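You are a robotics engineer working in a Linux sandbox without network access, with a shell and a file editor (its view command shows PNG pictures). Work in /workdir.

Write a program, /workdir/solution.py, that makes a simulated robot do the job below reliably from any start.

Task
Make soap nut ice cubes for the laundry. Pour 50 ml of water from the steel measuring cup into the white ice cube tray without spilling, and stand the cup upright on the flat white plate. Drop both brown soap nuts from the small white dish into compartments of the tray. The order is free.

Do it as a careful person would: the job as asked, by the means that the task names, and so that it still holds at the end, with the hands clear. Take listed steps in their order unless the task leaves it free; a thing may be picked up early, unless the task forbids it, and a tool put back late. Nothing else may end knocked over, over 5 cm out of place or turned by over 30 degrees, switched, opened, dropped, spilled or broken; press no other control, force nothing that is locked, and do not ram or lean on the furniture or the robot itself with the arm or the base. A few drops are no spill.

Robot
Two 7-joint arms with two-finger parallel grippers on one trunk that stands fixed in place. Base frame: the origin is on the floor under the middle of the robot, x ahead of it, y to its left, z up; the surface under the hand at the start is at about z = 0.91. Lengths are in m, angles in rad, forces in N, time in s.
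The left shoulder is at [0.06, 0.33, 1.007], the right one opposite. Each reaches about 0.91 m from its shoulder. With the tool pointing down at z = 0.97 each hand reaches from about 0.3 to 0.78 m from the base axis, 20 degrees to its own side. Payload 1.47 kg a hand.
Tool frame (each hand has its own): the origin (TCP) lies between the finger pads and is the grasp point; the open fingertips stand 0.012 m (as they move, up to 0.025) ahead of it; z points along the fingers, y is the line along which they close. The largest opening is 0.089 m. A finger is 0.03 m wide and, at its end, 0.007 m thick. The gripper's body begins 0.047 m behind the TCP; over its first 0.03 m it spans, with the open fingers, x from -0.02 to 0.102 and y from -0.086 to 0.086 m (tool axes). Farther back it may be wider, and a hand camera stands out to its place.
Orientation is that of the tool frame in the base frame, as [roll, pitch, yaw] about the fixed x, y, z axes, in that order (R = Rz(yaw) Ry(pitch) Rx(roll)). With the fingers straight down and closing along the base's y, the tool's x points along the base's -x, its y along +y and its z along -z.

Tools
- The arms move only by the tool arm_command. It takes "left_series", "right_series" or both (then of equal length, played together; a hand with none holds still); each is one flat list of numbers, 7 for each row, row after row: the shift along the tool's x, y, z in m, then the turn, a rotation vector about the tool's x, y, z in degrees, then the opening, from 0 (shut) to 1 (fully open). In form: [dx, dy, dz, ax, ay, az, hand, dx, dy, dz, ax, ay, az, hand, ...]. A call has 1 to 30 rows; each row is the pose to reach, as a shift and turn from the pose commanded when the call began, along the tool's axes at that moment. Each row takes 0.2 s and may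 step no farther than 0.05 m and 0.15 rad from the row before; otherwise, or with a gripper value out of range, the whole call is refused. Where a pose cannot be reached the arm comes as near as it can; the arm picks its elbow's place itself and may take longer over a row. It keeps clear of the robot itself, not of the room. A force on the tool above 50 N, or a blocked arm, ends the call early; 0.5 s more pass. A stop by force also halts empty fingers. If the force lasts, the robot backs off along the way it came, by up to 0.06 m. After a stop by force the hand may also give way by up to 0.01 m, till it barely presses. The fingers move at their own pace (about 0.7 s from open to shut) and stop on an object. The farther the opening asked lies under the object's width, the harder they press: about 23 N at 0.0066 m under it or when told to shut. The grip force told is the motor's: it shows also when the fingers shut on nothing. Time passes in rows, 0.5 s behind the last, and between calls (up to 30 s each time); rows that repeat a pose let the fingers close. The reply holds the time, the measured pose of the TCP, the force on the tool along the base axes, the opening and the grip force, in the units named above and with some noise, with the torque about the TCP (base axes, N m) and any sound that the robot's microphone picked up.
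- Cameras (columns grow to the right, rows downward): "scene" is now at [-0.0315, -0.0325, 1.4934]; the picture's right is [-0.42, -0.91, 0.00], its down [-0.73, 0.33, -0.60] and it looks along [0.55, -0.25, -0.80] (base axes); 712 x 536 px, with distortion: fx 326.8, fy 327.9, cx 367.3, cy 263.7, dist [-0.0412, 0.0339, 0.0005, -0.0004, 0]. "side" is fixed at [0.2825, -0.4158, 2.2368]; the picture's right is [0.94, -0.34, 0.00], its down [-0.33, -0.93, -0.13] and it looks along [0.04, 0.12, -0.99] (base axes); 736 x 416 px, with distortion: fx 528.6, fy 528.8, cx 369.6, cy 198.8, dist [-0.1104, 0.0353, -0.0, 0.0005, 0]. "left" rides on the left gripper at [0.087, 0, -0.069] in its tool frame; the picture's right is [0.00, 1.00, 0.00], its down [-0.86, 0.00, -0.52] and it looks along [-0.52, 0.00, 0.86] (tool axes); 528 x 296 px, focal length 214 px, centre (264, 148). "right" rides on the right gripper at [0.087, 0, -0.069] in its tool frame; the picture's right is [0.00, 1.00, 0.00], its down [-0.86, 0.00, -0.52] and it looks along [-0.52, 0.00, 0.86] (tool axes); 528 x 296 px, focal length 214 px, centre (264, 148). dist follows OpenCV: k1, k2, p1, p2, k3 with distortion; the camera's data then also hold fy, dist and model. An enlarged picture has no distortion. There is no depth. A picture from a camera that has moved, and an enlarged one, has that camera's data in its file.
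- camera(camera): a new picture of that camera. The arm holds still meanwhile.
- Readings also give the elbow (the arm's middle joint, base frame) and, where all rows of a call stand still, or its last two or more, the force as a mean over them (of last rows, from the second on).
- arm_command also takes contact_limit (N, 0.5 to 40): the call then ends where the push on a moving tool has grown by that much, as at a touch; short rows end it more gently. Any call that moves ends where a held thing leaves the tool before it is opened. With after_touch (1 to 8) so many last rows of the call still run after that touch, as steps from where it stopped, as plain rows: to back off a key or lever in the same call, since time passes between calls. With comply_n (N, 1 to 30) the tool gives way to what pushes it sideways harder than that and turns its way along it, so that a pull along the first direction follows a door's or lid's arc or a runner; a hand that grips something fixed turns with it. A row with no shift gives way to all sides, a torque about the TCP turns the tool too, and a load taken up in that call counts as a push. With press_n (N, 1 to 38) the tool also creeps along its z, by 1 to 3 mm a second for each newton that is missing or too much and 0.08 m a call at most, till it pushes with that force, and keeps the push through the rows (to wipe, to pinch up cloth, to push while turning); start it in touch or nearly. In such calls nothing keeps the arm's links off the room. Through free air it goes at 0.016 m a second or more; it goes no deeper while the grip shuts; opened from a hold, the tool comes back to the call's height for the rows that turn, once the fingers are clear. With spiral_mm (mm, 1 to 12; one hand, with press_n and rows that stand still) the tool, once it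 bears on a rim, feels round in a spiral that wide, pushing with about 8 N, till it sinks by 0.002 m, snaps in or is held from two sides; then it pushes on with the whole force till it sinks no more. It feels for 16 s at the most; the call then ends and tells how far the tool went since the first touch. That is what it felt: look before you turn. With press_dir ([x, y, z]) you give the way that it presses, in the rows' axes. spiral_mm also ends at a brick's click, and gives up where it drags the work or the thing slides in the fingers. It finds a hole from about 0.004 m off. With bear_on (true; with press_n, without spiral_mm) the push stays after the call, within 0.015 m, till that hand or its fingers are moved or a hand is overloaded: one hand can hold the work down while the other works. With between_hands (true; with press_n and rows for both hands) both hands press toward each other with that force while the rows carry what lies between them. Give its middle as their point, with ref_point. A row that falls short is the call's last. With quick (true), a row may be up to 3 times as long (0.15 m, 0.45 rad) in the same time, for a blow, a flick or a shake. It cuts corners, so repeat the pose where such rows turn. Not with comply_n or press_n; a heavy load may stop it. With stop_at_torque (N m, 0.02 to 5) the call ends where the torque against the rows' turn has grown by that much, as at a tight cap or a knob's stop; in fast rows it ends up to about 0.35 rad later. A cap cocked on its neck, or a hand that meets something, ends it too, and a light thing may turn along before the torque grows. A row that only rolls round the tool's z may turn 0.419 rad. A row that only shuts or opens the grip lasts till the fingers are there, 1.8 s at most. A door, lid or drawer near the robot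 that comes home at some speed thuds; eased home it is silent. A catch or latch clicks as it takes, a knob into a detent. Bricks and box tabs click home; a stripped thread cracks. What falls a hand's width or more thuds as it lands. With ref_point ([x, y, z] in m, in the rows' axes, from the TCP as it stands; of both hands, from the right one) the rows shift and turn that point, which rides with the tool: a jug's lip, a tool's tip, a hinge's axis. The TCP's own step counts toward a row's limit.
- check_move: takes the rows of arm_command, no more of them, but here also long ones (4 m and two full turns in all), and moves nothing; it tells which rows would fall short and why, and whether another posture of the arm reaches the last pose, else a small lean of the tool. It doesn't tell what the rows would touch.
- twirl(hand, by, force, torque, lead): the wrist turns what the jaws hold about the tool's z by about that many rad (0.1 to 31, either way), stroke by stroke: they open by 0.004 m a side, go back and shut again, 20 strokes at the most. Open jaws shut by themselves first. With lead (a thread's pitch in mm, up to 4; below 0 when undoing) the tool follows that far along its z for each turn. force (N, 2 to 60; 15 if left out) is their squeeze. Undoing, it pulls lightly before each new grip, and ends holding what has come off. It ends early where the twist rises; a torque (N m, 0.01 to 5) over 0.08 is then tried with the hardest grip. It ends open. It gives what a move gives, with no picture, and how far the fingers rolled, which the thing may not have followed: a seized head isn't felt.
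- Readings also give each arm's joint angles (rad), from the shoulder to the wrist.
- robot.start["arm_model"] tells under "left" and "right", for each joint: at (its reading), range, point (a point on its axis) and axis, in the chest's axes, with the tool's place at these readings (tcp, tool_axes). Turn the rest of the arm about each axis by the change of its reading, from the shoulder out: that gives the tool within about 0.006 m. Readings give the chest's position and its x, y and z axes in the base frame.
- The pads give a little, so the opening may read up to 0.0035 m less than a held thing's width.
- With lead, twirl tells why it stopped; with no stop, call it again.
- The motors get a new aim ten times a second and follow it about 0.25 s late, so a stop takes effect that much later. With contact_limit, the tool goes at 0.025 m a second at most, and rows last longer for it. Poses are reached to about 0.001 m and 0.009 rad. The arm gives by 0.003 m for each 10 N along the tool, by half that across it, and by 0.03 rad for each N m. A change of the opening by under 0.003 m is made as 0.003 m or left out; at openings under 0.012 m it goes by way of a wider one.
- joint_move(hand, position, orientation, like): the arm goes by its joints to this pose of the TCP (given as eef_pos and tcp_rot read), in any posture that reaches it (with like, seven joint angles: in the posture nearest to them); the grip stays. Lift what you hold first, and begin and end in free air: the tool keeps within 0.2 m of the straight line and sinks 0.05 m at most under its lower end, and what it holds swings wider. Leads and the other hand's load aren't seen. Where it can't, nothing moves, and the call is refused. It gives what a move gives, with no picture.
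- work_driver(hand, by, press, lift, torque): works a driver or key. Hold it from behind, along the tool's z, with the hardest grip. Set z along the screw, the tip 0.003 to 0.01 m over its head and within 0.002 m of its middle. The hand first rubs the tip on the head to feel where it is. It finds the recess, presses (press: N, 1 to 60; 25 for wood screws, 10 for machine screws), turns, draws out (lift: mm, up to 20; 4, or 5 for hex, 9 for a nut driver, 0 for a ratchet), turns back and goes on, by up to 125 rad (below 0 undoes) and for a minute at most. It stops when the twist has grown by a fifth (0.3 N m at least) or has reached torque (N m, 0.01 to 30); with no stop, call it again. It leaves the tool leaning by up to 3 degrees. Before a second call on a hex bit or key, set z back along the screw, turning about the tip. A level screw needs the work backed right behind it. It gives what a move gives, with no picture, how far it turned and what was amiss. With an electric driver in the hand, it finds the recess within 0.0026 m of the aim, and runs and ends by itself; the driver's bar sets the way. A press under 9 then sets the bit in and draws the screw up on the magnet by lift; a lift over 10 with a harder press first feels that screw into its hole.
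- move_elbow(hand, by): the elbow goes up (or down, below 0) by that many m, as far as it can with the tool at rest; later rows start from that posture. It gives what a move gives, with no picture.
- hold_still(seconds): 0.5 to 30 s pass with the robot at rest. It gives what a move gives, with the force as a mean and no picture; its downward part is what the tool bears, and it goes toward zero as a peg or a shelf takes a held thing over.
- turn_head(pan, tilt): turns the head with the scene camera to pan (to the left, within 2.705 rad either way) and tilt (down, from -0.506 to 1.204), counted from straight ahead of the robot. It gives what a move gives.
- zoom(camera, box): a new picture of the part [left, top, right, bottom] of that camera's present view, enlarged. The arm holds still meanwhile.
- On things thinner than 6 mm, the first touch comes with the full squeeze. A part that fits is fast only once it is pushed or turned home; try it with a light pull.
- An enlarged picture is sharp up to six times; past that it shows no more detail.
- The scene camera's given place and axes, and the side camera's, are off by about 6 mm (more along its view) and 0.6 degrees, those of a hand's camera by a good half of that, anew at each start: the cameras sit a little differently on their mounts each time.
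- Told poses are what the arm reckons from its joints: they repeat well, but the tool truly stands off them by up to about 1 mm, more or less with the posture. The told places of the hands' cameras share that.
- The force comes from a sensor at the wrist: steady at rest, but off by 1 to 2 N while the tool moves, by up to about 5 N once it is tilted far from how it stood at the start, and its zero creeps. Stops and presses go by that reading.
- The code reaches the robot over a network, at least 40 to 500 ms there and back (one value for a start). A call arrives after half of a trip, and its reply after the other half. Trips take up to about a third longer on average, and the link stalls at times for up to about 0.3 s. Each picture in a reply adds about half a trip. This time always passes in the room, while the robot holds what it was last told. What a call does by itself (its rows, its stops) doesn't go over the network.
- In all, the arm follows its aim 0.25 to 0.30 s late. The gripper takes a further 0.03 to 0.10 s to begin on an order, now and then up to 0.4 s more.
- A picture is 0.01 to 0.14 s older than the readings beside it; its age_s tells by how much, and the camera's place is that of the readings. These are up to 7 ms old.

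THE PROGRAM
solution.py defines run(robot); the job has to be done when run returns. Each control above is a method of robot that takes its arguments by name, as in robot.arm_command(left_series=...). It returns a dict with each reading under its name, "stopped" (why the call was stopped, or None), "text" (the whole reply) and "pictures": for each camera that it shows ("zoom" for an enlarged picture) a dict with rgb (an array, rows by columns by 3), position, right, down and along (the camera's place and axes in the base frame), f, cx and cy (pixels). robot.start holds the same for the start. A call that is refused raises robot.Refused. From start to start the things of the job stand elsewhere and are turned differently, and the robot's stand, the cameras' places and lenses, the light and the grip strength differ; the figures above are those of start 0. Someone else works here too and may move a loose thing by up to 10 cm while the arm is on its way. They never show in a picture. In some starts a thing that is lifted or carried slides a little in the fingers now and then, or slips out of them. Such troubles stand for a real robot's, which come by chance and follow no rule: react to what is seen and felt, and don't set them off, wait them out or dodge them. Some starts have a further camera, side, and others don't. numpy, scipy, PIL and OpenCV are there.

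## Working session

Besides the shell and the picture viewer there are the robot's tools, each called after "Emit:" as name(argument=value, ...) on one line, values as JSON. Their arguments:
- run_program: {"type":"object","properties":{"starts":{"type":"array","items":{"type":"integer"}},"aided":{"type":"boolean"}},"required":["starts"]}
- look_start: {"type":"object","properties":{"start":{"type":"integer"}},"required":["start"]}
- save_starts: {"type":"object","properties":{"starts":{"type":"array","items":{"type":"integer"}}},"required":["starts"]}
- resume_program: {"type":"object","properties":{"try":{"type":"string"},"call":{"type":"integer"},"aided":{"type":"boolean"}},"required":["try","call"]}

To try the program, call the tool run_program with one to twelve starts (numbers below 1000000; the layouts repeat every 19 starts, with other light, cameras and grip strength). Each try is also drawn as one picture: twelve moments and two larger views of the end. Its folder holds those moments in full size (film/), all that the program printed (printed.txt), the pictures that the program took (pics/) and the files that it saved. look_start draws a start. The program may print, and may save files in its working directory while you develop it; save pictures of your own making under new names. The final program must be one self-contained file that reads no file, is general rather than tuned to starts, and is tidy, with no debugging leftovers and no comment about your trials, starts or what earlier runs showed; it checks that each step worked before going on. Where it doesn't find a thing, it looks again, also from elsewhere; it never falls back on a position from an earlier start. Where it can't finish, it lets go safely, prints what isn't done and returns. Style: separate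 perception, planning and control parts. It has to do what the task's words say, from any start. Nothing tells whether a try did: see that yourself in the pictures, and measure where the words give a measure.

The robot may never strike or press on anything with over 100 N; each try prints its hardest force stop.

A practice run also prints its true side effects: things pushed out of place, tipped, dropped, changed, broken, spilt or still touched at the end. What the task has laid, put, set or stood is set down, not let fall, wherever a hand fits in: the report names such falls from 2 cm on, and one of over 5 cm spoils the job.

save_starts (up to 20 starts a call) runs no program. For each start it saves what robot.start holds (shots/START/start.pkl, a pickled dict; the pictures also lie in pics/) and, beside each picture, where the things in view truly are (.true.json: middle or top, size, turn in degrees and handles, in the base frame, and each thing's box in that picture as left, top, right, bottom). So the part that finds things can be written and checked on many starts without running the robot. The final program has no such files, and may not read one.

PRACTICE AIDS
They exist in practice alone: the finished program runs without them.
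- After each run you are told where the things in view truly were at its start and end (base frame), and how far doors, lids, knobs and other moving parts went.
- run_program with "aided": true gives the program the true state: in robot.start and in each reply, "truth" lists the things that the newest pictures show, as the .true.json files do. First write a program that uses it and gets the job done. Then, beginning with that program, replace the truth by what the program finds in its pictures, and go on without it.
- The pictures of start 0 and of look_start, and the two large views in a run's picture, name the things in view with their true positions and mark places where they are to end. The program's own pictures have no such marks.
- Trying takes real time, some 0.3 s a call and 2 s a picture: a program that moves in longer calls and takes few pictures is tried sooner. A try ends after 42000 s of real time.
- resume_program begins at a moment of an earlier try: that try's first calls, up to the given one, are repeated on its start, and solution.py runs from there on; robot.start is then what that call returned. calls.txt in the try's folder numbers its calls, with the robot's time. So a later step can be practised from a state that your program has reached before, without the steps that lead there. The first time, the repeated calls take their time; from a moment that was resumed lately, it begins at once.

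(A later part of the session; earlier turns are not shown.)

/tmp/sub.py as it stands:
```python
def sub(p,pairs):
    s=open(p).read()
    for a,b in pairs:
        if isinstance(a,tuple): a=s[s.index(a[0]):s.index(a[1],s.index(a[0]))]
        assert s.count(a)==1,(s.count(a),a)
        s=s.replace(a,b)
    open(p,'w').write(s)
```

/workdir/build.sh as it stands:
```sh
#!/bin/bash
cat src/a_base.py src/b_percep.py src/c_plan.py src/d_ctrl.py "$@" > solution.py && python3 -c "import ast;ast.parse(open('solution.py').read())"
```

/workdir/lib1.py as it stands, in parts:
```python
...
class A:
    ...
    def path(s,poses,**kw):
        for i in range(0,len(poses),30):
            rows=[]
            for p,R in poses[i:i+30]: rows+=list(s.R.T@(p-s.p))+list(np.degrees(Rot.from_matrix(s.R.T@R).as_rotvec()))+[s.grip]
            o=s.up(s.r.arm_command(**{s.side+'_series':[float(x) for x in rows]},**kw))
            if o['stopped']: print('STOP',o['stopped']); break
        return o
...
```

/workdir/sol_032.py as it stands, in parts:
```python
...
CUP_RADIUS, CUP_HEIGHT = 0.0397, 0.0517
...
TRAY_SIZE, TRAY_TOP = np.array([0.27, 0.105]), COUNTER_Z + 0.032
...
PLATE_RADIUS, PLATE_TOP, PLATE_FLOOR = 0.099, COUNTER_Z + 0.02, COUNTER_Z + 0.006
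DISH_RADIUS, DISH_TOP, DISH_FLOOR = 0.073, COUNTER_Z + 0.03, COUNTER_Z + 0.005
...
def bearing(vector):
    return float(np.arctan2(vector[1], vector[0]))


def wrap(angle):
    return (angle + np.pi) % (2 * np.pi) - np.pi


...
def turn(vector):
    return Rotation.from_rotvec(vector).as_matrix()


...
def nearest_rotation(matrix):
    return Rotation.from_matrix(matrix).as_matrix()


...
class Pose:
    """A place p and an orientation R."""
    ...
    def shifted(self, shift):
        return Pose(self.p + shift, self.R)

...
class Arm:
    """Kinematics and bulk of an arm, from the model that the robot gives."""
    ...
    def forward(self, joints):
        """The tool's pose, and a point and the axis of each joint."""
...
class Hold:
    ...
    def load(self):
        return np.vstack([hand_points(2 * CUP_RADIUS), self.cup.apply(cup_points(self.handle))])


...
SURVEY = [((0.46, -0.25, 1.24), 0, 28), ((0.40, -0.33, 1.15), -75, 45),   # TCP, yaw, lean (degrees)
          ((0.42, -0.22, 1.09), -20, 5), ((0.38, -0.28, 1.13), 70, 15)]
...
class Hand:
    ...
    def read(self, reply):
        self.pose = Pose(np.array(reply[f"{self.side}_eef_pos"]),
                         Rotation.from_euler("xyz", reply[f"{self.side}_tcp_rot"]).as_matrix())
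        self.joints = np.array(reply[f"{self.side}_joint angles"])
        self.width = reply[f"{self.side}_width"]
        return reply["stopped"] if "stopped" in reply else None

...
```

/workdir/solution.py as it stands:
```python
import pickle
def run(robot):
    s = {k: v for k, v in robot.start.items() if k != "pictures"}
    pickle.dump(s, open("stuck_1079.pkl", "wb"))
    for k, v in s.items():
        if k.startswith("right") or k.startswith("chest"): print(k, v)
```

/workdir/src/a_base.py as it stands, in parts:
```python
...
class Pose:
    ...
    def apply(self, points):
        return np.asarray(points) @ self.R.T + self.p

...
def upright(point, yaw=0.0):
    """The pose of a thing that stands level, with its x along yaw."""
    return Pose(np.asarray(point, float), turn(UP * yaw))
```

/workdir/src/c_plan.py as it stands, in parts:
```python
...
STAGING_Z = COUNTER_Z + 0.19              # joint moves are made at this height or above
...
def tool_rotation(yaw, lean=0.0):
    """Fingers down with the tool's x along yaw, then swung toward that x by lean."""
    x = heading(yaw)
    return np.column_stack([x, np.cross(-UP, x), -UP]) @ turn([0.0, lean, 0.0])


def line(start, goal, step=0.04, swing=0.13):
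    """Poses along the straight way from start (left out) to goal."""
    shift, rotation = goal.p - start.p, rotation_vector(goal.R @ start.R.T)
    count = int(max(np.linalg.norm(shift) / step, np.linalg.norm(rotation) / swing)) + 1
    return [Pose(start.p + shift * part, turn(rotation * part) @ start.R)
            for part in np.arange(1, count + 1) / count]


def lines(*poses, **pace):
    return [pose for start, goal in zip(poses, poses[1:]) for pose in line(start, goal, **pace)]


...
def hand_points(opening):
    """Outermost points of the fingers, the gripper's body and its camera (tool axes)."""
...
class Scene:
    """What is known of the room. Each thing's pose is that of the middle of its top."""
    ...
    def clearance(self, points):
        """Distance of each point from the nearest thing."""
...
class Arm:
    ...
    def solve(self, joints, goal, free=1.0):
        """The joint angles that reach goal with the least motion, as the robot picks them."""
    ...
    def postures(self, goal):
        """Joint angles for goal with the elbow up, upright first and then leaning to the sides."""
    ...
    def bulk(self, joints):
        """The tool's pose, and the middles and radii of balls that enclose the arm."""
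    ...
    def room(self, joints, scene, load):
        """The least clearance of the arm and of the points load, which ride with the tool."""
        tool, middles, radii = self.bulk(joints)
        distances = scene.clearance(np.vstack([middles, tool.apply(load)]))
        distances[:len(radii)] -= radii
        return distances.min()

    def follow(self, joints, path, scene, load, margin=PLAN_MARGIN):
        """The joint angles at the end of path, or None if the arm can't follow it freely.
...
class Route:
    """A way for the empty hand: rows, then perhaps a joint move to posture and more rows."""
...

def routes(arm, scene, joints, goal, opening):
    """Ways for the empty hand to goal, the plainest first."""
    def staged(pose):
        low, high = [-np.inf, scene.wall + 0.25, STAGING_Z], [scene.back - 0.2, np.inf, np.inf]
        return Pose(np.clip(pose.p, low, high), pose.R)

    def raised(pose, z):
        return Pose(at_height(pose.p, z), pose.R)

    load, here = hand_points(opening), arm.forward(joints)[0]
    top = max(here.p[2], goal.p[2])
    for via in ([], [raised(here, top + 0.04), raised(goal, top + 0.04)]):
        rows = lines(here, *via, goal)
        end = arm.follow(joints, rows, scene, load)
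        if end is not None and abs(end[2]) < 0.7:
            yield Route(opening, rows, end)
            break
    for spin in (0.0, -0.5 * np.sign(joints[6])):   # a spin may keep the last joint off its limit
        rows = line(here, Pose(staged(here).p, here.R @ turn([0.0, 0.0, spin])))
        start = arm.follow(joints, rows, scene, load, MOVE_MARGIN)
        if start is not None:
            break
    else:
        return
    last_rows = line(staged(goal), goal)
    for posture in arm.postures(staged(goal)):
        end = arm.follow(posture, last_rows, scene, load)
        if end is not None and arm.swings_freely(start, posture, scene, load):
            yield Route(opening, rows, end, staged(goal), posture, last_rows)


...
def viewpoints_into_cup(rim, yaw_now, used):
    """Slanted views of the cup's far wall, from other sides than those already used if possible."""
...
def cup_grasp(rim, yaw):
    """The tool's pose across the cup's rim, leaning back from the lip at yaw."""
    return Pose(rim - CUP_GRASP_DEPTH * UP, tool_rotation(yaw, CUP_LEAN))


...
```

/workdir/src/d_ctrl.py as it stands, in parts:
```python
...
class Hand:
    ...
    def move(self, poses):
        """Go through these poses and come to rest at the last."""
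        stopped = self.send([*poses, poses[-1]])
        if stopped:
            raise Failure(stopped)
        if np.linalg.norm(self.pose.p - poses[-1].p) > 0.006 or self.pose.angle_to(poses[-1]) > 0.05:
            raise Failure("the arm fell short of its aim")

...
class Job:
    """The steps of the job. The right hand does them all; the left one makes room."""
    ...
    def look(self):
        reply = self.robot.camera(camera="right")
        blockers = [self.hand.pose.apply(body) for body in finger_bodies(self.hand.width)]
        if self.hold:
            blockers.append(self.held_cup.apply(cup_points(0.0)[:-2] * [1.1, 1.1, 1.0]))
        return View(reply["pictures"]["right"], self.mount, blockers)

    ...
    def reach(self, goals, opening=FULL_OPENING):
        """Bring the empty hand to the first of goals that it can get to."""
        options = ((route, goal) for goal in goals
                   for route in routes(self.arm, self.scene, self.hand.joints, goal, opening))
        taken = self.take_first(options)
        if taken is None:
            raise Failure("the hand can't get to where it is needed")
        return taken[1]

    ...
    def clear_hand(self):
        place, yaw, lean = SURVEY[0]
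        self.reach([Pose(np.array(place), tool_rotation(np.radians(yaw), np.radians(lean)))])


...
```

Emit:
resume_program(try="032_start1079", call=80)

```text
start 1079: the program ran to its end; ended at 114 s after 0 calls; force stops 0; side effects: none; picture: runs/033_start1079/film.png
truly, at the start (base frame, m): measuring cup middle [0.42, -0.437, 0.936], turned -129.0 degrees; ice cube tray middle [0.45, -0.2, 0.926], turned -90.0 degrees; side plate middle [0.655, -0.285, 0.92], turned -90.0 degrees; soap nut middle [0.575, -0.112, 0.923], turned -115.0 degrees; soap nut middle [0.618, -0.125, 0.924], turned 156.0 degrees; whipping disc middle [0.597, 0.007, 0.942], turned to -0.0 degrees (shut 0.0, open 360.0); soap nut dish middle [0.586, -0.104, 0.925], turned -89.0 degrees; blender foot middle [0.674, 0.007, 0.941], turned -90.0 degrees; kitchen scale tare button middle [0.6, -0.529, 0.929], slid to -0.0 (shut 0.0, open 0.002)
truly, at the end (base frame, m): measuring cup middle [0.614, -0.284, 0.942], turned 179.0 degrees; ice cube tray middle [0.45, -0.2, 0.926], turned -90.0 degrees; side plate middle [0.655, -0.285, 0.92], turned -90.0 degrees; soap nut middle [0.465, -0.129, 0.922], turned 60.0 degrees; soap nut middle [0.439, -0.136, 0.923], turned -34.0 degrees; measuring jug middle [0.845, -0.26, 0.982], turned 110.0 degrees; soap nut dish middle [0.586, -0.104, 0.925], turned -89.0 degrees; kitchen scale middle [0.69, -0.48, 0.919], turned -94.0 degrees; kitchen scale tare button middle [0.6, -0.529, 0.929], slid to -0.0 (shut 0.0, open 0.002); blender cord middle [0.873, -0.119, 0.926]; blender foot middle [0.674, 0.007, 0.941], turned -90.0 degrees; whipping disc middle [0.597, 0.007, 0.942], turned to -0.0 degrees (shut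 0.0, open 360.0); kettle switch middle [0.852, -0.538, 0.948], turned to 0.0 degrees (shut 0.0, open 14.0); kettle base middle [0.924, -0.453, 0.921], turned -70.0 degrees; kettle middle [0.935, -0.483, 1.024], turned -70.0 degrees; kettle lid middle [0.926, -0.456, 1.125], turned to -0.0 degrees (shut 0.0, open 82.0)
truly, parts that move: whipping disc turns from 0 (shut) to 360 (open) degrees: -0 at the start, -0 to -0 on the way, -0 at the end; kitchen scale tare button slides from 0 (shut) to 2 (open) mm: -0 at the start, -0 to -0 on the way, -0 at the end; blender high speed button slides from 0 (shut) to 3 (open) mm: -0 at the start, -0 to -0 on the way, -0 at the end; blender low speed button slides from 0 (shut) to 3 (open) mm: -0 at the start, -0 to -0 on the way, -0 at the end; kettle switch turns from 0 (shut) to 14 (open) degrees: 0 at the start, 0 to 0 on the way, 0 at the end; kettle lid turns from 0 (shut) to 82 (open) degrees: -0 at the start, -0 to -0 on the way, -0 at the end
right_eef_pos [0.6556, -0.286, 1.0131]
right_tcp_rot [-3.14, -0.52, 0.002]
right_wrist_force [-0.4, -0.7, -0.4]
right_mean force [-0.48, -0.65, -0.26]
right_wrist_torque [0.07, -0.08, 0.05]
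right_width 0.0889
right_grip_force 0.0
right_joint angles [-1.861, -0.22, 1.89, 2.018, 0.319, 0.548, -0.14]
right_elbow [0.1312, -0.2681, 1.2889]
right joints allow a turn about the tool's z of [3.665, -3.142]
chest position [-0.0, -0.0002, 1.007]
chest axes [[1.0, 0.0, 0.0], [0.0, 1.0, 0.0], [0.0, 0.0, 1.0]]
```

```bash
cd /workdir && cp sol_032.py solution.py && ls; ls shots | head -40; find . -name "stuck_1079.pkl"; cat > /tmp/stuck.py <<'EOF'
import sys, pickle, glob, numpy as np
sys.path.insert(0,'/workdir')
from solution import *
f = glob.glob('/workdir/shots/*/start.pkl')[0]
st = pickle.load(open(f,'rb'))
chest = Pose(np.array(st["chest position"]), nearest_rotation(np.transpose(st["chest axes"])))
arm = Arm(st["arm_model"]["right"], chest)
print(arm.limits)
q = np.array([-1.861, -0.22, 1.89, 2.018, 0.319, 0.548, -0.14])
print(arm.forward(q)[0].p)
EOF
python /tmp/stuck.py; cat src/z_log.py
```

```text
build.sh
dev.py
exp2.py
exp3.py
exp4.py
held.pkl
lib0.py
lib1.py
mk2.sh
mk3.sh
mkexp.sh
mkheld.py
mkres.sh
mkset.py
mkstate.py
mont.py
pics
runs
shots
sol_024.py
sol_025.py
sol_031.py
sol_032.py
solution.py
src
src_v1
src_v2
start0
v
vis.py
0
1
10
1016
104
11
12
123
14
142
15
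16
161
17
18
180
199
2
218
237
28
3
4
47
5
6
66
7
8
85
9
./runs/033_start1079/stuck_1079.pkl
[[-3.05433  3.05433]
 [-2.02458  2.05949]
 [-3.05433  3.05433]
 [-0.05236  3.15905]
 [-3.05433  3.05433]
 [-1.65806  3.10669]
 [-3.05433  3.05433]]
[ 0.65538633 -0.28679202  1.01310135]


def _fmt(x):
    if isinstance(x, Pose): return f"({x.p[0]:.4f},{x.p[1]:.4f},{x.p[2]:.4f}|{np.degrees(x.yaw):.0f})"
    if isinstance(x, np.ndarray): return str(np.round(x, 4).tolist())
    if isinstance(x, (float, np.floating)): return f"{x:.4f}"
    if isinstance(x, Pour): return f"Pour({np.degrees(x.onset):.1f},{np.degrees(x.end):.1f})"
    if isinstance(x, Outline): return x.name
    if isinstance(x, (list, tuple)): return "[" + ",".join(_fmt(y) for y in x[:4]) + "]"
    if isinstance(x, (View, Route, Job, Hand)): return ""
    return str(x)[:60]


_LOG, _N = [], [0]
def _wrap(owner, name, args=True):
    f = owner[name] if isinstance(owner, dict) else getattr(owner, name)
    def g(*a, **k):
        try:
            r = f(*a, **k)
        except Exception as e:
            _LOG.append(f"{name} RAISED {type(e).__name__} {e}"); raise
        _LOG.append(f"{_N[0]:.1f} {name}({' '.join(_fmt(x) for x in a).strip() if args else ''}) {_fmt(r) if r is not None else ''}")
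        return r
    if isinstance(owner, dict): owner[name] = g
    else: setattr(owner, name, g)
for _n in ("calibrate", "find_wall", "find_front", "find_cup", "measure_rim", "find_handle", "water_in", "find_held_cup", "nuts_at_tray", "nuts_in_round", "new_spot"):
    _wrap(globals(), _n, False)
for _n in ("survey", "pick_nut", "drop_nut", "move_nuts", "inspect_cup", "nothing_moved", "slide_cup", "take_cup", "check_hold", "set_cup_down",
           "bring_cup_to_tray", "tip_cup", "stand_cup_on_plate", "cup_on_plate", "pour_water", "let_go", "return_cup", "next_pour", "cup_as_expected"):
    _wrap(Job, _n)
_wrap(Hand, "feel")
_upd = Job.update
def _update(self, o, v):
    r = _upd(self, o, v); _LOG.append(f"update {o.name} {r} {_fmt(getattr(self.scene, o.name))}"); return r
Job.update = _update
_grip = Hand.grip
def _g(self, o):
    _grip(self, o); _LOG.append(f"grip {o:.3f} -> {self.width:.4f} at {_fmt(self.pose)}")
Hand.grip = _g
_ch = Job.check_hold
def _c(self):
    r = _ch(self); s = cup_grasp(np.zeros(3), 0.0) * self.hold.cup
    _LOG.append(f"   sits {np.round(s.p * 1000, 1).tolist()} pitch {np.degrees(rotation_vector(s.R)[1]):.1f} width {self.hand.width:.4f} water {self.water:.1f}"); return r
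Job.check_hold = _c
_rd = Hand.read
def _r(self, reply):
    _N[0] = reply["time"]; r = _rd(self, reply)
    if _J and self is _J[0].hand:
        _, m, rr = _J[0].arm.bulk(self.joints); d = _J[0].scene.clearance(m) - rr
        if d.min() < 0.006: _LOG.append(f"{_N[0]:.1f} TIGHT ball {d.argmin()} {d.min():.3f} {np.round(self.joints, 2).tolist()}")
    return r
_J = []
_in = Job.__init__
def _i(self, robot):
    _in(self, robot); _J.append(self)
Job.__init__ = _i
Hand.read = _r
_run = run
def run(robot):
    try:
        _run(robot)
    finally:
        open("log.txt", "w").write("\n".join(_LOG) + "\n")
```

```bash
cd /workdir && cat >> /tmp/stuck.py <<'EOF'
scene = Scene(wall=-0.62, front=0.3, back=0.655+0.114, tray=upright([0.45,-0.2,TRAY_TOP],-np.pi/2), dish=upright([0.586,-0.104,DISH_TOP]),
   plate=upright([0.655,-0.285,PLATE_TOP]), cup=upright([0.655,-0.285,PLATE_FLOOR+CUP_HEIGHT],np.pi))
def why(joints, path, load, margin):
    slack = JOINT_MARGIN * margin / PLAN_MARGIN
    margin = min(margin, arm.room(joints, scene, load) - 0.001)
    for k,pose in enumerate(path):
        before, joints = joints, arm.solve(joints, pose)
        if joints is None: return k,'unsolved'
        if np.abs(joints-before).max()>0.4: return k,'jump',np.round(joints-before,2)
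        r = arm.room(joints, scene, load)
        if r<margin:
            tool,m,rr = arm.bulk(joints); d = scene.clearance(np.vstack([m, tool.apply(load)])); d[:len(rr)]-=rr
            return k,'room',r,d.argmin(), np.vstack([m, tool.apply(load)])[d.argmin()]
    return 'ok', np.round(joints,2)
load = hand_points(FULL_OPENING)
here = arm.forward(q)[0]
for wall in (-0.60,-0.62,-0.65,-0.7):
  scene.wall=wall
  print('wall',wall,'room',arm.room(q,scene,load))
  low, high = [-np.inf, scene.wall + 0.25, STAGING_Z], [scene.back - 0.2, np.inf, np.inf]
  st_ = Pose(np.clip(here.p, low, high), here.R)
  print(why(q, line(here,st_), load, MOVE_MARGIN))
  for g in viewpoints_into_cup(scene.cup.p, here.yaw, [])[:4]:
    print(np.round(g.p,3), why(q, lines(here,g), load, PLAN_MARGIN), len(list(routes(arm,scene,q,g,FULL_OPENING))))
EOF
python /tmp/stuck.py; grep -h "find_wall" runs/0*start*/log.txt | awk '{print $3}' | sort | uniq -c | head -30
```

```text
[[-3.05433  3.05433]
 [-2.02458  2.05949]
 [-3.05433  3.05433]
 [-0.05236  3.15905]
 [-3.05433  3.05433]
 [-1.65806  3.10669]
 [-3.05433  3.05433]]
[ 0.65538633 -0.28679202  1.01310135]
wall -0.6 room 0.02777581201041973
(0, 'jump', array([ 0.49,  0.09, -0.47,  0.05, -0.15,  0.03,  0.1 ]))
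[ 0.67  -0.285  1.052] (2, 'room', np.float64(-0.0004304767973305479), np.int64(37), array([ 0.76943048, -0.30965527,  1.13064639])) 0
[ 0.683 -0.285  1.049] (2, 'room', np.float64(0.00029576683558074635), np.int64(37), array([ 0.76870423, -0.30996021,  1.12670277])) 0
[ 0.669 -0.28   1.052] (2, 'room', np.float64(0.005364444439696414), np.int64(37), array([ 0.76363556, -0.28695397,  1.13381228])) 0
[ 0.681 -0.276  1.049] (2, 'room', np.float64(-0.0008860151253133886), np.int64(37), array([ 0.76988602, -0.28722943,  1.12750063])) 0
wall -0.62 room 0.02777581201041973
(0, 'jump', array([ 0.49,  0.09, -0.47,  0.05, -0.15,  0.03,  0.1 ]))
[ 0.67  -0.285  1.052] (2, 'room', np.float64(-0.0004304767973305479), np.int64(37), array([ 0.76943048, -0.30965527,  1.13064639])) 0
[ 0.683 -0.285  1.049] (2, 'room', np.float64(0.00029576683558074635), np.int64(37), array([ 0.76870423, -0.30996021,  1.12670277])) 0
[ 0.669 -0.28   1.052] (2, 'room', np.float64(0.005364444439696414), np.int64(37), array([ 0.76363556, -0.28695397,  1.13381228])) 0
[ 0.681 -0.276  1.049] (2, 'room', np.float64(-0.0008860151253133886), np.int64(37), array([ 0.76988602, -0.28722943,  1.12750063])) 0
wall -0.65 room 0.02777581201041973
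(0, 'jump', array([ 0.49,  0.09, -0.47,  0.05, -0.15,  0.03,  0.1 ]))
[ 0.67  -0.285  1.052] (2, 'room', np.float64(-0.0004304767973305479), np.int64(37), array([ 0.76943048, -0.30965527,  1.13064639])) 0
[ 0.683 -0.285  1.049] (2, 'room', np.float64(0.00029576683558074635), np.int64(37), array([ 0.76870423, -0.30996021,  1.12670277])) 0
[ 0.669 -0.28   1.052] (2, 'room', np.float64(0.005364444439696414), np.int64(37), array([ 0.76363556, -0.28695397,  1.13381228])) 0
[ 0.681 -0.276  1.049] (2, 'room', np.float64(-0.0008860151253133886), np.int64(37), array([ 0.76988602, -0.28722943,  1.12750063])) 0
wall -0.7 room 0.02777581201041973
(0, 'jump', array([ 0.49,  0.09, -0.47,  0.05, -0.15,  0.03,  0.1 ]))
[ 0.67  -0.285  1.052] (2, 'room', np.float64(-0.0004304767973305479), np.int64(37), array([ 0.76943048, -0.30965527,  1.13064639])) 0
[ 0.683 -0.285  1.049] (2, 'room', np.float64(0.00029576683558074635), np.int64(37), array([ 0.76870423, -0.30996021,  1.12670277])) 0
[ 0.669 -0.28   1.052] (2, 'room', np.float64(0.005364444439696414), np.int64(37), array([ 0.76363556, -0.28695397,  1.13381228])) 0
[ 0.681 -0.276  1.049] (2, 'room', np.float64(-0.0008860151253133886), np.int64(37), array([ 0.76988602, -0.28722943,  1.12750063])) 0
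      9 
      1 -0.5580
      3 -0.5600
      2 -0.5620
      1 -0.6080
      6 -0.6100
      7 -0.6120
      2 -0.6140
      1 -0.6580
      6 -0.6600
      4 -0.6620
      1 -0.6640
```

```bash
cd /workdir && cat > /tmp/ed.py <<'EOF'
exec(open('/tmp/sub.py').read())
sub('/workdir/src/c_plan.py', [
("""    for spin in (0.0, -0.5 * np.sign(joints[6])):   # a spin may keep the last joint off its limit
        rows = line(here, Pose(staged(here).p, here.R @ turn([0.0, 0.0, spin])))
""",
"""    # A spin may keep the last joint off its limit; short steps suit an upper arm that stands upright.
    for step, spin in product((0.04, 0.01), (0.0, -0.5 * np.sign(joints[6]))):
        rows = line(here, Pose(staged(here).p, here.R @ turn([0.0, 0.0, spin])), step)
""")])
EOF
python /tmp/ed.py && ./build.sh && diff sol_032.py solution.py
cat > /tmp/stuck2.py <<'EOF'
import sys, pickle, glob, numpy as np, importlib
from multiprocessing import Pool
sys.path.insert(0,'/workdir')
import solution as N, sol_032 as O
st = pickle.load(open(glob.glob('/workdir/shots/*/start.pkl')[0],'rb'))
def mk(M):
    chest = M.Pose(np.array(st["chest position"]), M.nearest_rotation(np.transpose(st["chest axes"])))
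    return M.Arm(st["arm_model"]["right"], chest)
def has(M, arm, sc, q):
    here = arm.forward(q)[0]
    a = any(True for g in M.viewpoints_into_cup(sc.cup.p, here.yaw, []) for _ in M.routes(arm, sc, q, g, M.FULL_OPENING))
    place, yaw, lean = M.SURVEY[0]
    b = any(True for _ in M.routes(arm, sc, q, M.Pose(np.array(place), M.tool_rotation(np.radians(yaw), np.radians(lean))), M.FULL_OPENING))
    return a, b
def one(seed):
    rng = np.random.default_rng(seed)
    px, py = rng.choice([0.555,0.605,0.655]), rng.choice([-0.235,-0.285,-0.335])
    yaw = rng.uniform(-0.7,0.7); twist = rng.uniform(-2.3,2.3)
    out=[]
    for M in (O,N):
        arm = mk(M)
        sc = M.Scene(wall=py-0.325, front=px-0.35, back=px+0.114, tray=M.upright([px-0.23,py+0.08,M.TRAY_TOP],-np.pi/2), dish=M.upright([px-0.069,py+0.181,M.DISH_TOP]),
            plate=M.upright([px,py,M.PLATE_TOP]), cup=M.upright([px,py,M.PLATE_FLOOR+M.CUP_HEIGHT],yaw+np.pi))
        goal = M.cup_grasp(sc.cup.p, yaw).shifted(0.06*M.UP)
        sw = M.bearing(goal.p-arm.shoulder)
        s = np.array([sw-twist,-0.3*np.sign(1),twist,1.9,0,0.8,0.]); s[6]=M.bearing(arm.forward(s)[0].R.T@goal.R[:,0])
        q = arm.solve(s, goal, free=np.arange(7)!=2)
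        if q is None: return None
        q[6]=M.wrap(q[6])
        if (q<arm.limits[:,0]+.05).any() or (q>arm.limits[:,1]-.05).any() or arm.room(q,sc,M.hand_points(M.FULL_OPENING))<0.003: return None
        out.append(has(M,arm,sc,q))
    return out, np.round(q,2), (px,py,round(yaw,2))
if __name__=='__main__':
    with Pool(4) as p: r=[x for x in p.map(one, range(400)) if x]
    a=np.array([x[0] for x in r]); print(len(r), 'old/new x (view, clear) found:', a.sum(0).tolist())
    for x in r:
        if not all(x[0][1]): print(x)
EOF
time python /tmp/stuck2.py | head -40
```

```text
823,824c823,825
<     for spin in (0.0, -0.5 * np.sign(joints[6])):   # a spin may keep the last joint off its limit
<         rows = line(here, Pose(staged(here).p, here.R @ turn([0.0, 0.0, spin])))
---
>     # A spin may keep the last joint off its limit; short steps suit an upper arm that stands upright.
>     for step, spin in product((0.04, 0.01), (0.0, -0.5 * np.sign(joints[6]))):
>         rows = line(here, Pose(staged(here).p, here.R @ turn([0.0, 0.0, spin])), step)
320 old/new x (view, clear) found: [[271, 241], [281, 256]]
([(True, False), (True, False)], array([ 2.3 , -0.18, -2.11,  1.95, -0.62,  0.7 ,  0.86]), (np.float64(0.655), np.float64(-0.285), -0.32))
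([(False, False), (False, False)], array([-0.93,  0.48,  1.39,  1.85, -1.02,  0.99,  1.21]), (np.float64(0.655), np.float64(-0.235), -0.37))
([(False, False), (False, False)], array([ 1.92,  0.31, -1.87,  2.19,  0.38,  0.55, -0.07]), (np.float64(0.605), np.float64(-0.285), -0.1))
([(False, False), (False, False)], array([ 2.08, -0.42, -1.74,  1.94, -0.85,  0.76,  0.8 ]), (np.float64(0.655), np.float64(-0.235), -0.05))
([(True, False), (True, False)], array([ 1.55,  0.18, -1.3 ,  1.98, -0.35,  0.84,  1.18]), (np.float64(0.605), np.float64(-0.235), -0.7))
([(False, False), (False, False)], array([-1.53,  0.23,  1.81,  2.13, -0.69,  0.68,  0.84]), (np.float64(0.605), np.float64(-0.235), -0.14))
([(True, False), (True, False)], array([-2.04,  0.2 ,  2.03,  2.2 , -0.04,  0.53, -0.29]), (np.float64(0.605), np.float64(-0.335), 0.27))
([(True, False), (True, False)], array([ 2.41,  0.01, -2.21,  2.05, -0.54,  0.8 ,  1.16]), (np.float64(0.605), np.float64(-0.285), -0.64))
([(True, False), (True, False)], array([-2.1 ,  0.04,  2.21,  2.07, -0.57,  0.78,  1.13]), (np.float64(0.605), np.float64(-0.335), -0.68))
([(False, False), (False, False)], array([ 1.34, -0.14, -1.18,  2.16,  0.13,  0.56, -0.5 ]), (np.float64(0.605), np.float64(-0.235), 0.53))
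([(False, False), (False, False)], array([ 2.31,  0.26, -2.05,  2.17, -0.26,  0.8 ,  1.11]), (np.float64(0.555), np.float64(-0.235), -0.66))
([(False, False), (False, False)], array([ 1.94,  0.23, -2.  ,  2.2 ,  0.46,  0.55, -0.38]), (np.float64(0.605), np.float64(-0.335), 0.03))
([(True, False), (True, False)], array([ 0.81, -0.27, -0.58,  2.33, -0.46,  0.56,  0.52]), (np.float64(0.555), np.float64(-0.235), 0.03))
([(False, False), (False, False)], array([ 1.84,  0.14, -1.97,  2.12,  0.65,  0.73, -1.01]), (np.float64(0.605), np.float64(-0.335), 0.49))
([(False, False), (False, False)], array([ 1.79, -0.19, -1.46,  2.06, -0.73,  0.8 ,  1.12]), (np.float64(0.605), np.float64(-0.235), -0.39))
([(False, False), (False, False)], array([ 1.74,  0.28, -1.74,  2.11, -0.09,  0.67,  0.76]), (np.float64(0.605), np.float64(-0.335), -0.64))
([(False, False), (False, False)], array([ 1.9 ,  0.59, -2.  ,  2.22,  1.09,  1.  , -1.22]), (np.float64(0.555), np.float64(-0.235), 0.62))
([(False, False), (False, False)], array([-1.61,  0.23,  1.83,  2.11, -0.75,  0.76,  1.03]), (np.float64(0.605), np.float64(-0.285), -0.37))
([(False, False), (False, False)], array([-1.63,  0.26,  1.84,  2.13, -0.76,  0.73,  0.96]), (np.float64(0.605), np.float64(-0.285), -0.31))
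([(True, False), (True, False)], array([ 2.33, -0.57, -1.76,  1.76, -1.12,  1.21,  1.47]), (np.float64(0.655), np.float64(-0.235), -0.6))
([(True, False), (True, False)], array([ 2.16,  0.02, -2.29,  2.06,  0.56,  0.8 , -1.16]), (np.float64(0.605), np.float64(-0.335), 0.7))
([(True, False), (True, False)], array([ 2.39, -0.26, -2.07,  1.89, -0.74,  0.8 ,  1.03]), (np.float64(0.655), np.float64(-0.235), -0.34))
([(False, False), (False, False)], array([-1.98,  0.18,  1.94,  2.16,  0.16,  0.6 , -0.64]), (np.float64(0.605), np.float64(-0.335), 0.47))
([(True, False), (True, False)], array([ 2.36,  0.05, -2.28,  2.1 , -0.46,  0.72,  1.01]), (np.float64(0.605), np.float64(-0.335), -0.64))
([(True, False), (True, False)], array([ 0.87, -0.29, -0.64,  2.34, -0.48,  0.56,  0.5 ]), (np.float64(0.555), np.float64(-0.235), 0.05))
([(False, False), (False, False)], array([-1.96,  0.29,  2.26,  2.21, -0.81,  0.91,  1.31]), (np.float64(0.555), np.float64(-0.285), -0.58))
([(True, False), (True, False)], array([-1.34,  0.37,  1.38,  1.98, -0.24,  0.61, -0.3 ]), (np.float64(0.655), np.float64(-0.335), 0.4))
([(False, False), (False, False)], array([ 1.76,  0.2 , -1.9 ,  2.12,  0.7 ,  0.74, -1.  ]), (np.float64(0.605), np.float64(-0.335), 0.45))
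([(False, False), (False, False)], array([ 1.87,  0.25, -1.95,  2.18,  0.6 ,  0.6 , -0.6 ]), (np.float64(0.605), np.float64(-0.335), 0.15))
([(False, False), (False, False)], array([ 2.15,  0.47, -2.16,  2.32,  0.8 ,  0.69, -0.73]), (np.float64(0.555), np.float64(-0.285), 0.23))
([(False, False), (False, False)], array([-2.26,  0.14,  2.29,  2.2 , -0.37,  0.54,  0.43]), (np.float64(0.605), np.float64(-0.335), -0.16))
([(False, False), (False, False)], array([ 2.24,  0.47, -2.08,  2.32,  0.45,  0.59,  0.01]), (np.float64(0.555), np.float64(-0.235), -0.11))
([(False, False), (False, False)], array([-1.64,  0.24,  1.85,  2.12, -0.74,  0.73,  0.98]), (np.float64(0.605), np.float64(-0.285), -0.33))
([(True, False), (True, False)], array([-2.16, -0.16,  2.07,  1.99,  0.53,  0.63, -0.69]), (np.float64(0.655), np.float64(-0.335), 0.28))
([(True, False), (True, False)], array([ 2.15,  0.06, -2.27,  2.1 ,  0.56,  0.74, -1.05]), (np.float64(0.605), np.float64(-0.335), 0.58))
([(False, False), (False, False)], array([-1.67,  0.2 ,  1.9 ,  2.16, -0.52,  0.58,  0.54]), (np.float64(0.605), np.float64(-0.235), 0.02))
([(False, False), (False, False)], array([-1.85,  0.25,  1.93,  2.17, -0.66,  0.64,  0.75]), (np.float64(0.605), np.float64(-0.335), -0.26))
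([(False, False), (False, False)], array([-2.03,  0.14,  2.08,  2.17,  0.2 ,  0.58, -0.61]), (np.float64(0.605), np.float64(-0.285), 0.5))
([(False, False), (False, False)], array([ 2.11,  0.16, -2.09,  2.18,  0.51,  0.59, -0.63]), (np.float64(0.605), np.float64(-0.285), 0.32))Exception ignored on flushing sys.stdout:
BrokenPipeError: [Errno 32] Broken pipe

real	1m28.524s
user	2m51.378s
sys	0m0.064s
```

```bash
cd /workdir; cat > /tmp/stuck3.py <<'EOF'
import sys, pickle, glob, numpy as np
from multiprocessing import Pool
sys.path.insert(0,'/workdir')
from solution import *
import solution as M
st = pickle.load(open(glob.glob('/workdir/shots/*/start.pkl')[0],'rb'))
chest = Pose(np.array(st["chest position"]), nearest_rotation(np.transpose(st["chest axes"])))
arm = Arm(st["arm_model"]["right"], chest)
load = hand_points(FULL_OPENING)
def why(sc, joints, path, margin):
    slack = JOINT_MARGIN * margin / PLAN_MARGIN
    low = np.minimum(arm.limits[:, 0] + slack, joints - 0.005); high = np.maximum(arm.limits[:, 1] - slack, joints + 0.005)
    margin = min(margin, arm.room(joints, sc, load) - 0.001)
    for k,pose in enumerate(path):
        before, joints = joints, arm.solve(joints, pose)
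        if joints is None: return 'unsolved', None
        if np.abs(joints-before).max()>0.4: return 'jump', None
        if (joints<low).any() or (joints>high).any(): return f'limit{np.flatnonzero((joints<low)|(joints>high))}', None
        r = arm.room(joints, sc, load)
        if r<margin:
            tool,m,rr = arm.bulk(joints); d = sc.clearance(np.vstack([m, tool.apply(load)])); d[:len(rr)]-=rr
            return f'room{d.argmin()}', None
    return 'ok', joints
def state(seed):
    rng = np.random.default_rng(seed)
    px, py = rng.choice([0.555,0.605,0.655]), rng.choice([-0.235,-0.285,-0.335])
    yaw = rng.uniform(-0.7,0.7); twist = rng.uniform(-2.3,2.3)
    sc = M.Scene(wall=py-0.325, front=px-0.35, back=px+0.114, tray=M.upright([px-0.23,py+0.08,M.TRAY_TOP],-np.pi/2), dish=M.upright([px-0.069,py+0.181,M.DISH_TOP]),
            plate=M.upright([px,py,M.PLATE_TOP]), cup=M.upright([px,py,M.PLATE_FLOOR+M.CUP_HEIGHT],yaw+np.pi))
    goal = M.cup_grasp(sc.cup.p, yaw).shifted(0.06*M.UP)
    sw = M.bearing(goal.p-arm.shoulder)
    s = np.array([sw-twist,-0.3*np.sign(1),twist,1.9,0,0.8,0.]); s[6]=M.bearing(arm.forward(s)[0].R.T@goal.R[:,0])
    q = arm.solve(s, goal, free=np.arange(7)!=2)
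    if q is None: return None
    q[6]=M.wrap(q[6])
    if (q<arm.limits[:,0]+.05).any() or (q>arm.limits[:,1]-.05).any() or arm.room(q,sc,load)<0.003: return None
    return sc,q
def one(seed):
    s=state(seed)
    if s is None: return None
    sc,q=s; here=arm.forward(q)[0]
    place, yaw, lean = SURVEY[0]; goal=Pose(np.array(place), tool_rotation(np.radians(yaw), np.radians(lean)))
    if any(True for _ in routes(arm,sc,q,goal,FULL_OPENING)): return 'fine'
    low, high = [-np.inf, sc.wall + 0.25, STAGING_Z], [sc.back - 0.2, np.inf, np.inf]
    w,j = why(sc,q,line(here,Pose(np.clip(here.p,low,high),here.R),0.01),MOVE_MARGIN)
    if j is None: return w
    return 'swing'
if __name__=='__main__':
    from collections import Counter
    with Pool(4) as p: print(Counter(p.map(one, range(400))))
EOF
time python /tmp/stuck3.py
```

```text
Counter({'fine': 256, None: 80, 'swing': 51, 'room2': 12, 'jump': 1})
real	0m2.641s
user	0m5.011s
sys	0m0.044s
```

```bash
cd /workdir && cat > /tmp/stuck4.py <<'EOF'
exec(open('/tmp/stuck3.py').read().split("def one(seed)")[0])
def slow_routes(arm, scene, joints, goal, opening):
    load, here = hand_points(opening), arm.forward(joints)[0]
    def staged(pose):
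        low, high = [-np.inf, scene.wall + 0.25, STAGING_Z], [scene.back - 0.2, np.inf, np.inf]
        return Pose(np.clip(pose.p, low, high), pose.R)
    for via in ([], [staged(here), staged(goal)]):
        rows = lines(here, *via, goal, step=0.012, swing=0.06)
        end = arm.follow(joints, rows, scene, load)
        if end is not None:
            yield Route(opening, rows, end)
def one(seed):
    s=state(seed)
    if s is None: return None
    sc,q=s; here=arm.forward(q)[0]
    place, yaw, lean = SURVEY[0]; goal=Pose(np.array(place), tool_rotation(np.radians(yaw), np.radians(lean)))
    res=[]
    for goals in ([goal], viewpoints_into_cup(sc.cup.p, here.yaw, [])):
        if any(True for g in goals for _ in routes(arm,sc,q,g,FULL_OPENING)): res.append('fine')
        elif any(True for g in goals for _ in slow_routes(arm,sc,q,g,FULL_OPENING)): res.append('slow')
        else: res.append('stuck')
    return tuple(res)
if __name__=='__main__':
    from collections import Counter
    with Pool(4) as p: print(Counter(p.map(one, range(400))))
    q = np.array([-1.861, -0.22, 1.89, 2.018, 0.319, 0.548, -0.14])
    sc = Scene(wall=-0.612, front=0.3, back=0.655+0.114, tray=upright([0.45,-0.2,TRAY_TOP],-np.pi/2), dish=upright([0.586,-0.104,DISH_TOP]),
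       plate=upright([0.655,-0.285,PLATE_TOP]), cup=upright([0.655,-0.285,PLATE_FLOOR+CUP_HEIGHT],np.pi))
    for f in (routes, slow_routes):
        print([len(list(f(arm,sc,q,g,FULL_OPENING))) for g in viewpoints_into_cup(sc.cup.p, 0.0, [])])
EOF
time python /tmp/stuck4.py
```

```text
Counter({('fine', 'fine'): 255, None: 80, ('slow', 'slow'): 28, ('slow', 'fine'): 19, ('stuck', 'slow'): 10, ('stuck', 'fine'): 7, ('fine', 'slow'): 1})
[0, 0, 0, 0, 0, 0, 0, 0, 0, 0, 3, 3, 3, 3, 3, 3, 3, 3, 3, 3, 3, 3, 3, 3, 3, 3, 3, 3, 3, 3, 2, 3, 3, 3, 0, 0]
[0, 0, 0, 0, 0, 0, 0, 0, 0, 0, 2, 1, 2, 1, 2, 2, 2, 2, 2, 2, 2, 2, 2, 2, 2, 2, 2, 2, 2, 2, 2, 2, 2, 2, 0, 0]
real	0m52.793s
user	1m38.789s
sys	0m0.080s
```

```bash
cd /workdir && cat > /tmp/ed.py <<'EOF'
exec(open('/tmp/sub.py').read())
sub('/workdir/src/c_plan.py', [
('''def routes(arm, scene, joints, goal, opening):
    """Ways for the empty hand to goal, the plainest first."""
    def staged(pose):
        low, high = [-np.inf, scene.wall + 0.25, STAGING_Z], [scene.back - 0.2, np.inf, np.inf]
        return Pose(np.clip(pose.p, low, high), pose.R)

    def raised''',
'''def staged(scene, pose):
    """The nearest pose that is well away from the counter, the wall and the things at the back."""
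    low, high = [-np.inf, scene.wall + 0.25, STAGING_Z], [scene.back - 0.2, np.inf, np.inf]
    return Pose(np.clip(pose.p, low, high), pose.R)


def routes(arm, scene, joints, goal, opening):
    """Ways for the empty hand to goal, the plainest first."""
    def raised'''),
("Pose(staged(here).p, here.R @ turn", "Pose(staged(scene, here).p, here.R @ turn"),
('''    last_rows = line(staged(goal), goal)
    for posture in arm.postures(staged(goal)):
''', '''    staging = staged(scene, goal)
    last_rows = line(staging, goal)
    for posture in arm.postures(staging):
'''),
('''            yield Route(opening, rows, end, staged(goal), posture, last_rows)
''', '''            yield Route(opening, rows, end, staging, posture, last_rows)


def slow_routes(arm, scene, joints, goal, opening):
    """Ways to goal in short steps, for an arm that is twisted too far for a joint move."""
    here = arm.forward(joints)[0]
    for via in ([], [staged(scene, here), staged(scene, goal)]):
        rows = lines(here, *via, goal, step=0.012, swing=0.06)
        end = arm.follow(joints, rows, scene, hand_points(opening))
        if end is not None:
            yield Route(opening, rows, end)
''')])
sub('/workdir/src/d_ctrl.py', [
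('''        options = ((route, goal) for goal in goals
                   for route in routes(self.arm, self.scene, self.hand.joints, goal, opening))
''', '''        options = ((route, goal) for ways, goal in product((routes, slow_routes), goals)
                   for route in ways(self.arm, self.scene, self.hand.joints, goal, opening))
''')])
EOF
python /tmp/ed.py && ./build.sh && diff sol_032.py solution.py; awk 'length>110' solution.py | wc -l; python -c "import solution"; cp solution.py sol_034.py
cat >> solution.py <<'EOF'


def run(robot):
    import pickle, glob
    st = pickle.load(open('/workdir/shots/0/start.pkl','rb'))
    if "arm_model" not in robot.start: robot.start["arm_model"] = st["arm_model"]
    if "right" not in robot.start.get("pictures", {}): robot.start["pictures"] = robot.camera(camera="right")["pictures"]
    job = Job(robot)
    job.scene = Scene(wall=-0.612, front=0.3, back=0.655+0.114, tray=upright([0.45,-0.2,TRAY_TOP],-np.pi/2), dish=upright([0.586,-0.104,DISH_TOP]),
       plate=upright([0.655,-0.285,PLATE_TOP]), cup=upright([0.6575,-0.285,PLATE_FLOOR+CUP_HEIGHT],np.pi))
    job.reach(viewpoints_into_cup(job.scene.cup.p, job.hand.pose.yaw, []))
    print("view", job.hand.pose.p, job.hand.joints)
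    job.look()
    job.clear_hand()
    print("clear", job.hand.pose.p, job.hand.joints)
EOF
python - <<'EOF'
import pickle
s=pickle.load(open('/workdir/runs/033_start1079/stuck_1079.pkl','rb')); print(list(s))
EOF
```

```text
805a806,811
> def staged(scene, pose):
>     """The nearest pose that is well away from the counter, the wall and the things at the back."""
>     low, high = [-np.inf, scene.wall + 0.25, STAGING_Z], [scene.back - 0.2, np.inf, np.inf]
>     return Pose(np.clip(pose.p, low, high), pose.R)
> 
> 
808,811d813
<     def staged(pose):
<         low, high = [-np.inf, scene.wall + 0.25, STAGING_Z], [scene.back - 0.2, np.inf, np.inf]
<         return Pose(np.clip(pose.p, low, high), pose.R)
< 
823,824c825,827
<     for spin in (0.0, -0.5 * np.sign(joints[6])):   # a spin may keep the last joint off its limit
<         rows = line(here, Pose(staged(here).p, here.R @ turn([0.0, 0.0, spin])))
---
>     # A spin may keep the last joint off its limit; short steps suit an upper arm that stands upright.
>     for step, spin in product((0.04, 0.01), (0.0, -0.5 * np.sign(joints[6]))):
>         rows = line(here, Pose(staged(scene, here).p, here.R @ turn([0.0, 0.0, spin])), step)
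830,831c833,835
<     last_rows = line(staged(goal), goal)
<     for posture in arm.postures(staged(goal)):
---
>     staging = staged(scene, goal)
>     last_rows = line(staging, goal)
>     for posture in arm.postures(staging):
834c838,848
<             yield Route(opening, rows, end, staged(goal), posture, last_rows)
---
>             yield Route(opening, rows, end, staging, posture, last_rows)
> 
> 
> def slow_routes(arm, scene, joints, goal, opening):
>     """Ways to goal in short steps, for an arm that is twisted too far for a joint move."""
>     here = arm.forward(joints)[0]
>     for via in ([], [staged(scene, here), staged(scene, goal)]):
>         rows = lines(here, *via, goal, step=0.012, swing=0.06)
>         end = arm.follow(joints, rows, scene, hand_points(opening))
>         if end is not None:
>             yield Route(opening, rows, end)
1227,1228c1241,1242
<         options = ((route, goal) for goal in goals
<                    for route in routes(self.arm, self.scene, self.hand.joints, goal, opening))
---
>         options = ((route, goal) for ways, goal in product((routes, slow_routes), goals)
>                    for route in ways(self.arm, self.scene, self.hand.joints, goal, opening))
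0
['stopped', 'text', 'time', 'left_eef_pos', 'left_tcp_rot', 'left_wrist_force', 'left_mean force', 'left_wrist_torque', 'left_width', 'left_grip_force', 'left_joint angles', 'left_elbow', 'right_eef_pos', 'right_tcp_rot', 'right_wrist_force', 'right_mean force', 'right_wrist_torque', 'right_width', 'right_grip_force', 'right_joint angles', 'right_elbow', "right joints allow a turn about the tool's z of", 'chest position', 'chest axes', 'head pan, tilt', 'arm_model']
```

Emit:
resume_program(try="032_start1079", call=80)

```text
start 1079: the program ran to its end; ended at 125 s after 6 calls; force stops 0; side effects: none; picture: runs/034_start1079/film.png
truly, at the start (base frame, m): measuring cup middle [0.42, -0.437, 0.936], turned -129.0 degrees; ice cube tray middle [0.45, -0.2, 0.926], turned -90.0 degrees; side plate middle [0.655, -0.285, 0.92], turned -90.0 degrees; soap nut middle [0.575, -0.112, 0.923], turned -115.0 degrees; soap nut middle [0.618, -0.125, 0.924], turned 156.0 degrees; whipping disc middle [0.597, 0.007, 0.942], turned to -0.0 degrees (shut 0.0, open 360.0); soap nut dish middle [0.586, -0.104, 0.925], turned -89.0 degrees; blender foot middle [0.674, 0.007, 0.941], turned -90.0 degrees; kitchen scale tare button middle [0.6, -0.529, 0.929], slid to -0.0 (shut 0.0, open 0.002)
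truly, at the end (base frame, m): measuring cup middle [0.614, -0.284, 0.942], turned 179.0 degrees; ice cube tray middle [0.45, -0.2, 0.926], turned -90.0 degrees; side plate middle [0.655, -0.285, 0.92], turned -90.0 degrees; soap nut middle [0.465, -0.129, 0.922], turned 60.0 degrees; soap nut middle [0.439, -0.136, 0.923], turned -34.0 degrees; soap nut dish middle [0.586, -0.104, 0.925], turned -89.0 degrees; whipping disc middle [0.597, 0.007, 0.942], turned to -0.0 degrees (shut 0.0, open 360.0); kitchen scale tare button middle [0.6, -0.529, 0.929], slid to -0.0 (shut 0.0, open 0.002)
truly, parts that move: whipping disc turns from 0 (shut) to 360 (open) degrees: -0 at the start, -0 to -0 on the way, -0 at the end; kitchen scale tare button slides from 0 (shut) to 2 (open) mm: -0 at the start, -0 to -0 on the way, -0 at the end; kettle switch turns from 0 (shut) to 14 (open) degrees: 0 at the start, 0 to 0 on the way, 0 at the end; kettle lid turns from 0 (shut) to 82 (open) degrees: -0 at the start, -0 to -0 on the way, -0 at the end
view [ 0.6653 -0.2736  1.0529] [ 0.122  0.585  0.01   0.977 -0.089  1.642 -0.922]
clear [ 0.459  -0.2491  1.2389] [ 0.091 -0.52   0.113  1.918 -0.042  1.258  0.208]
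```

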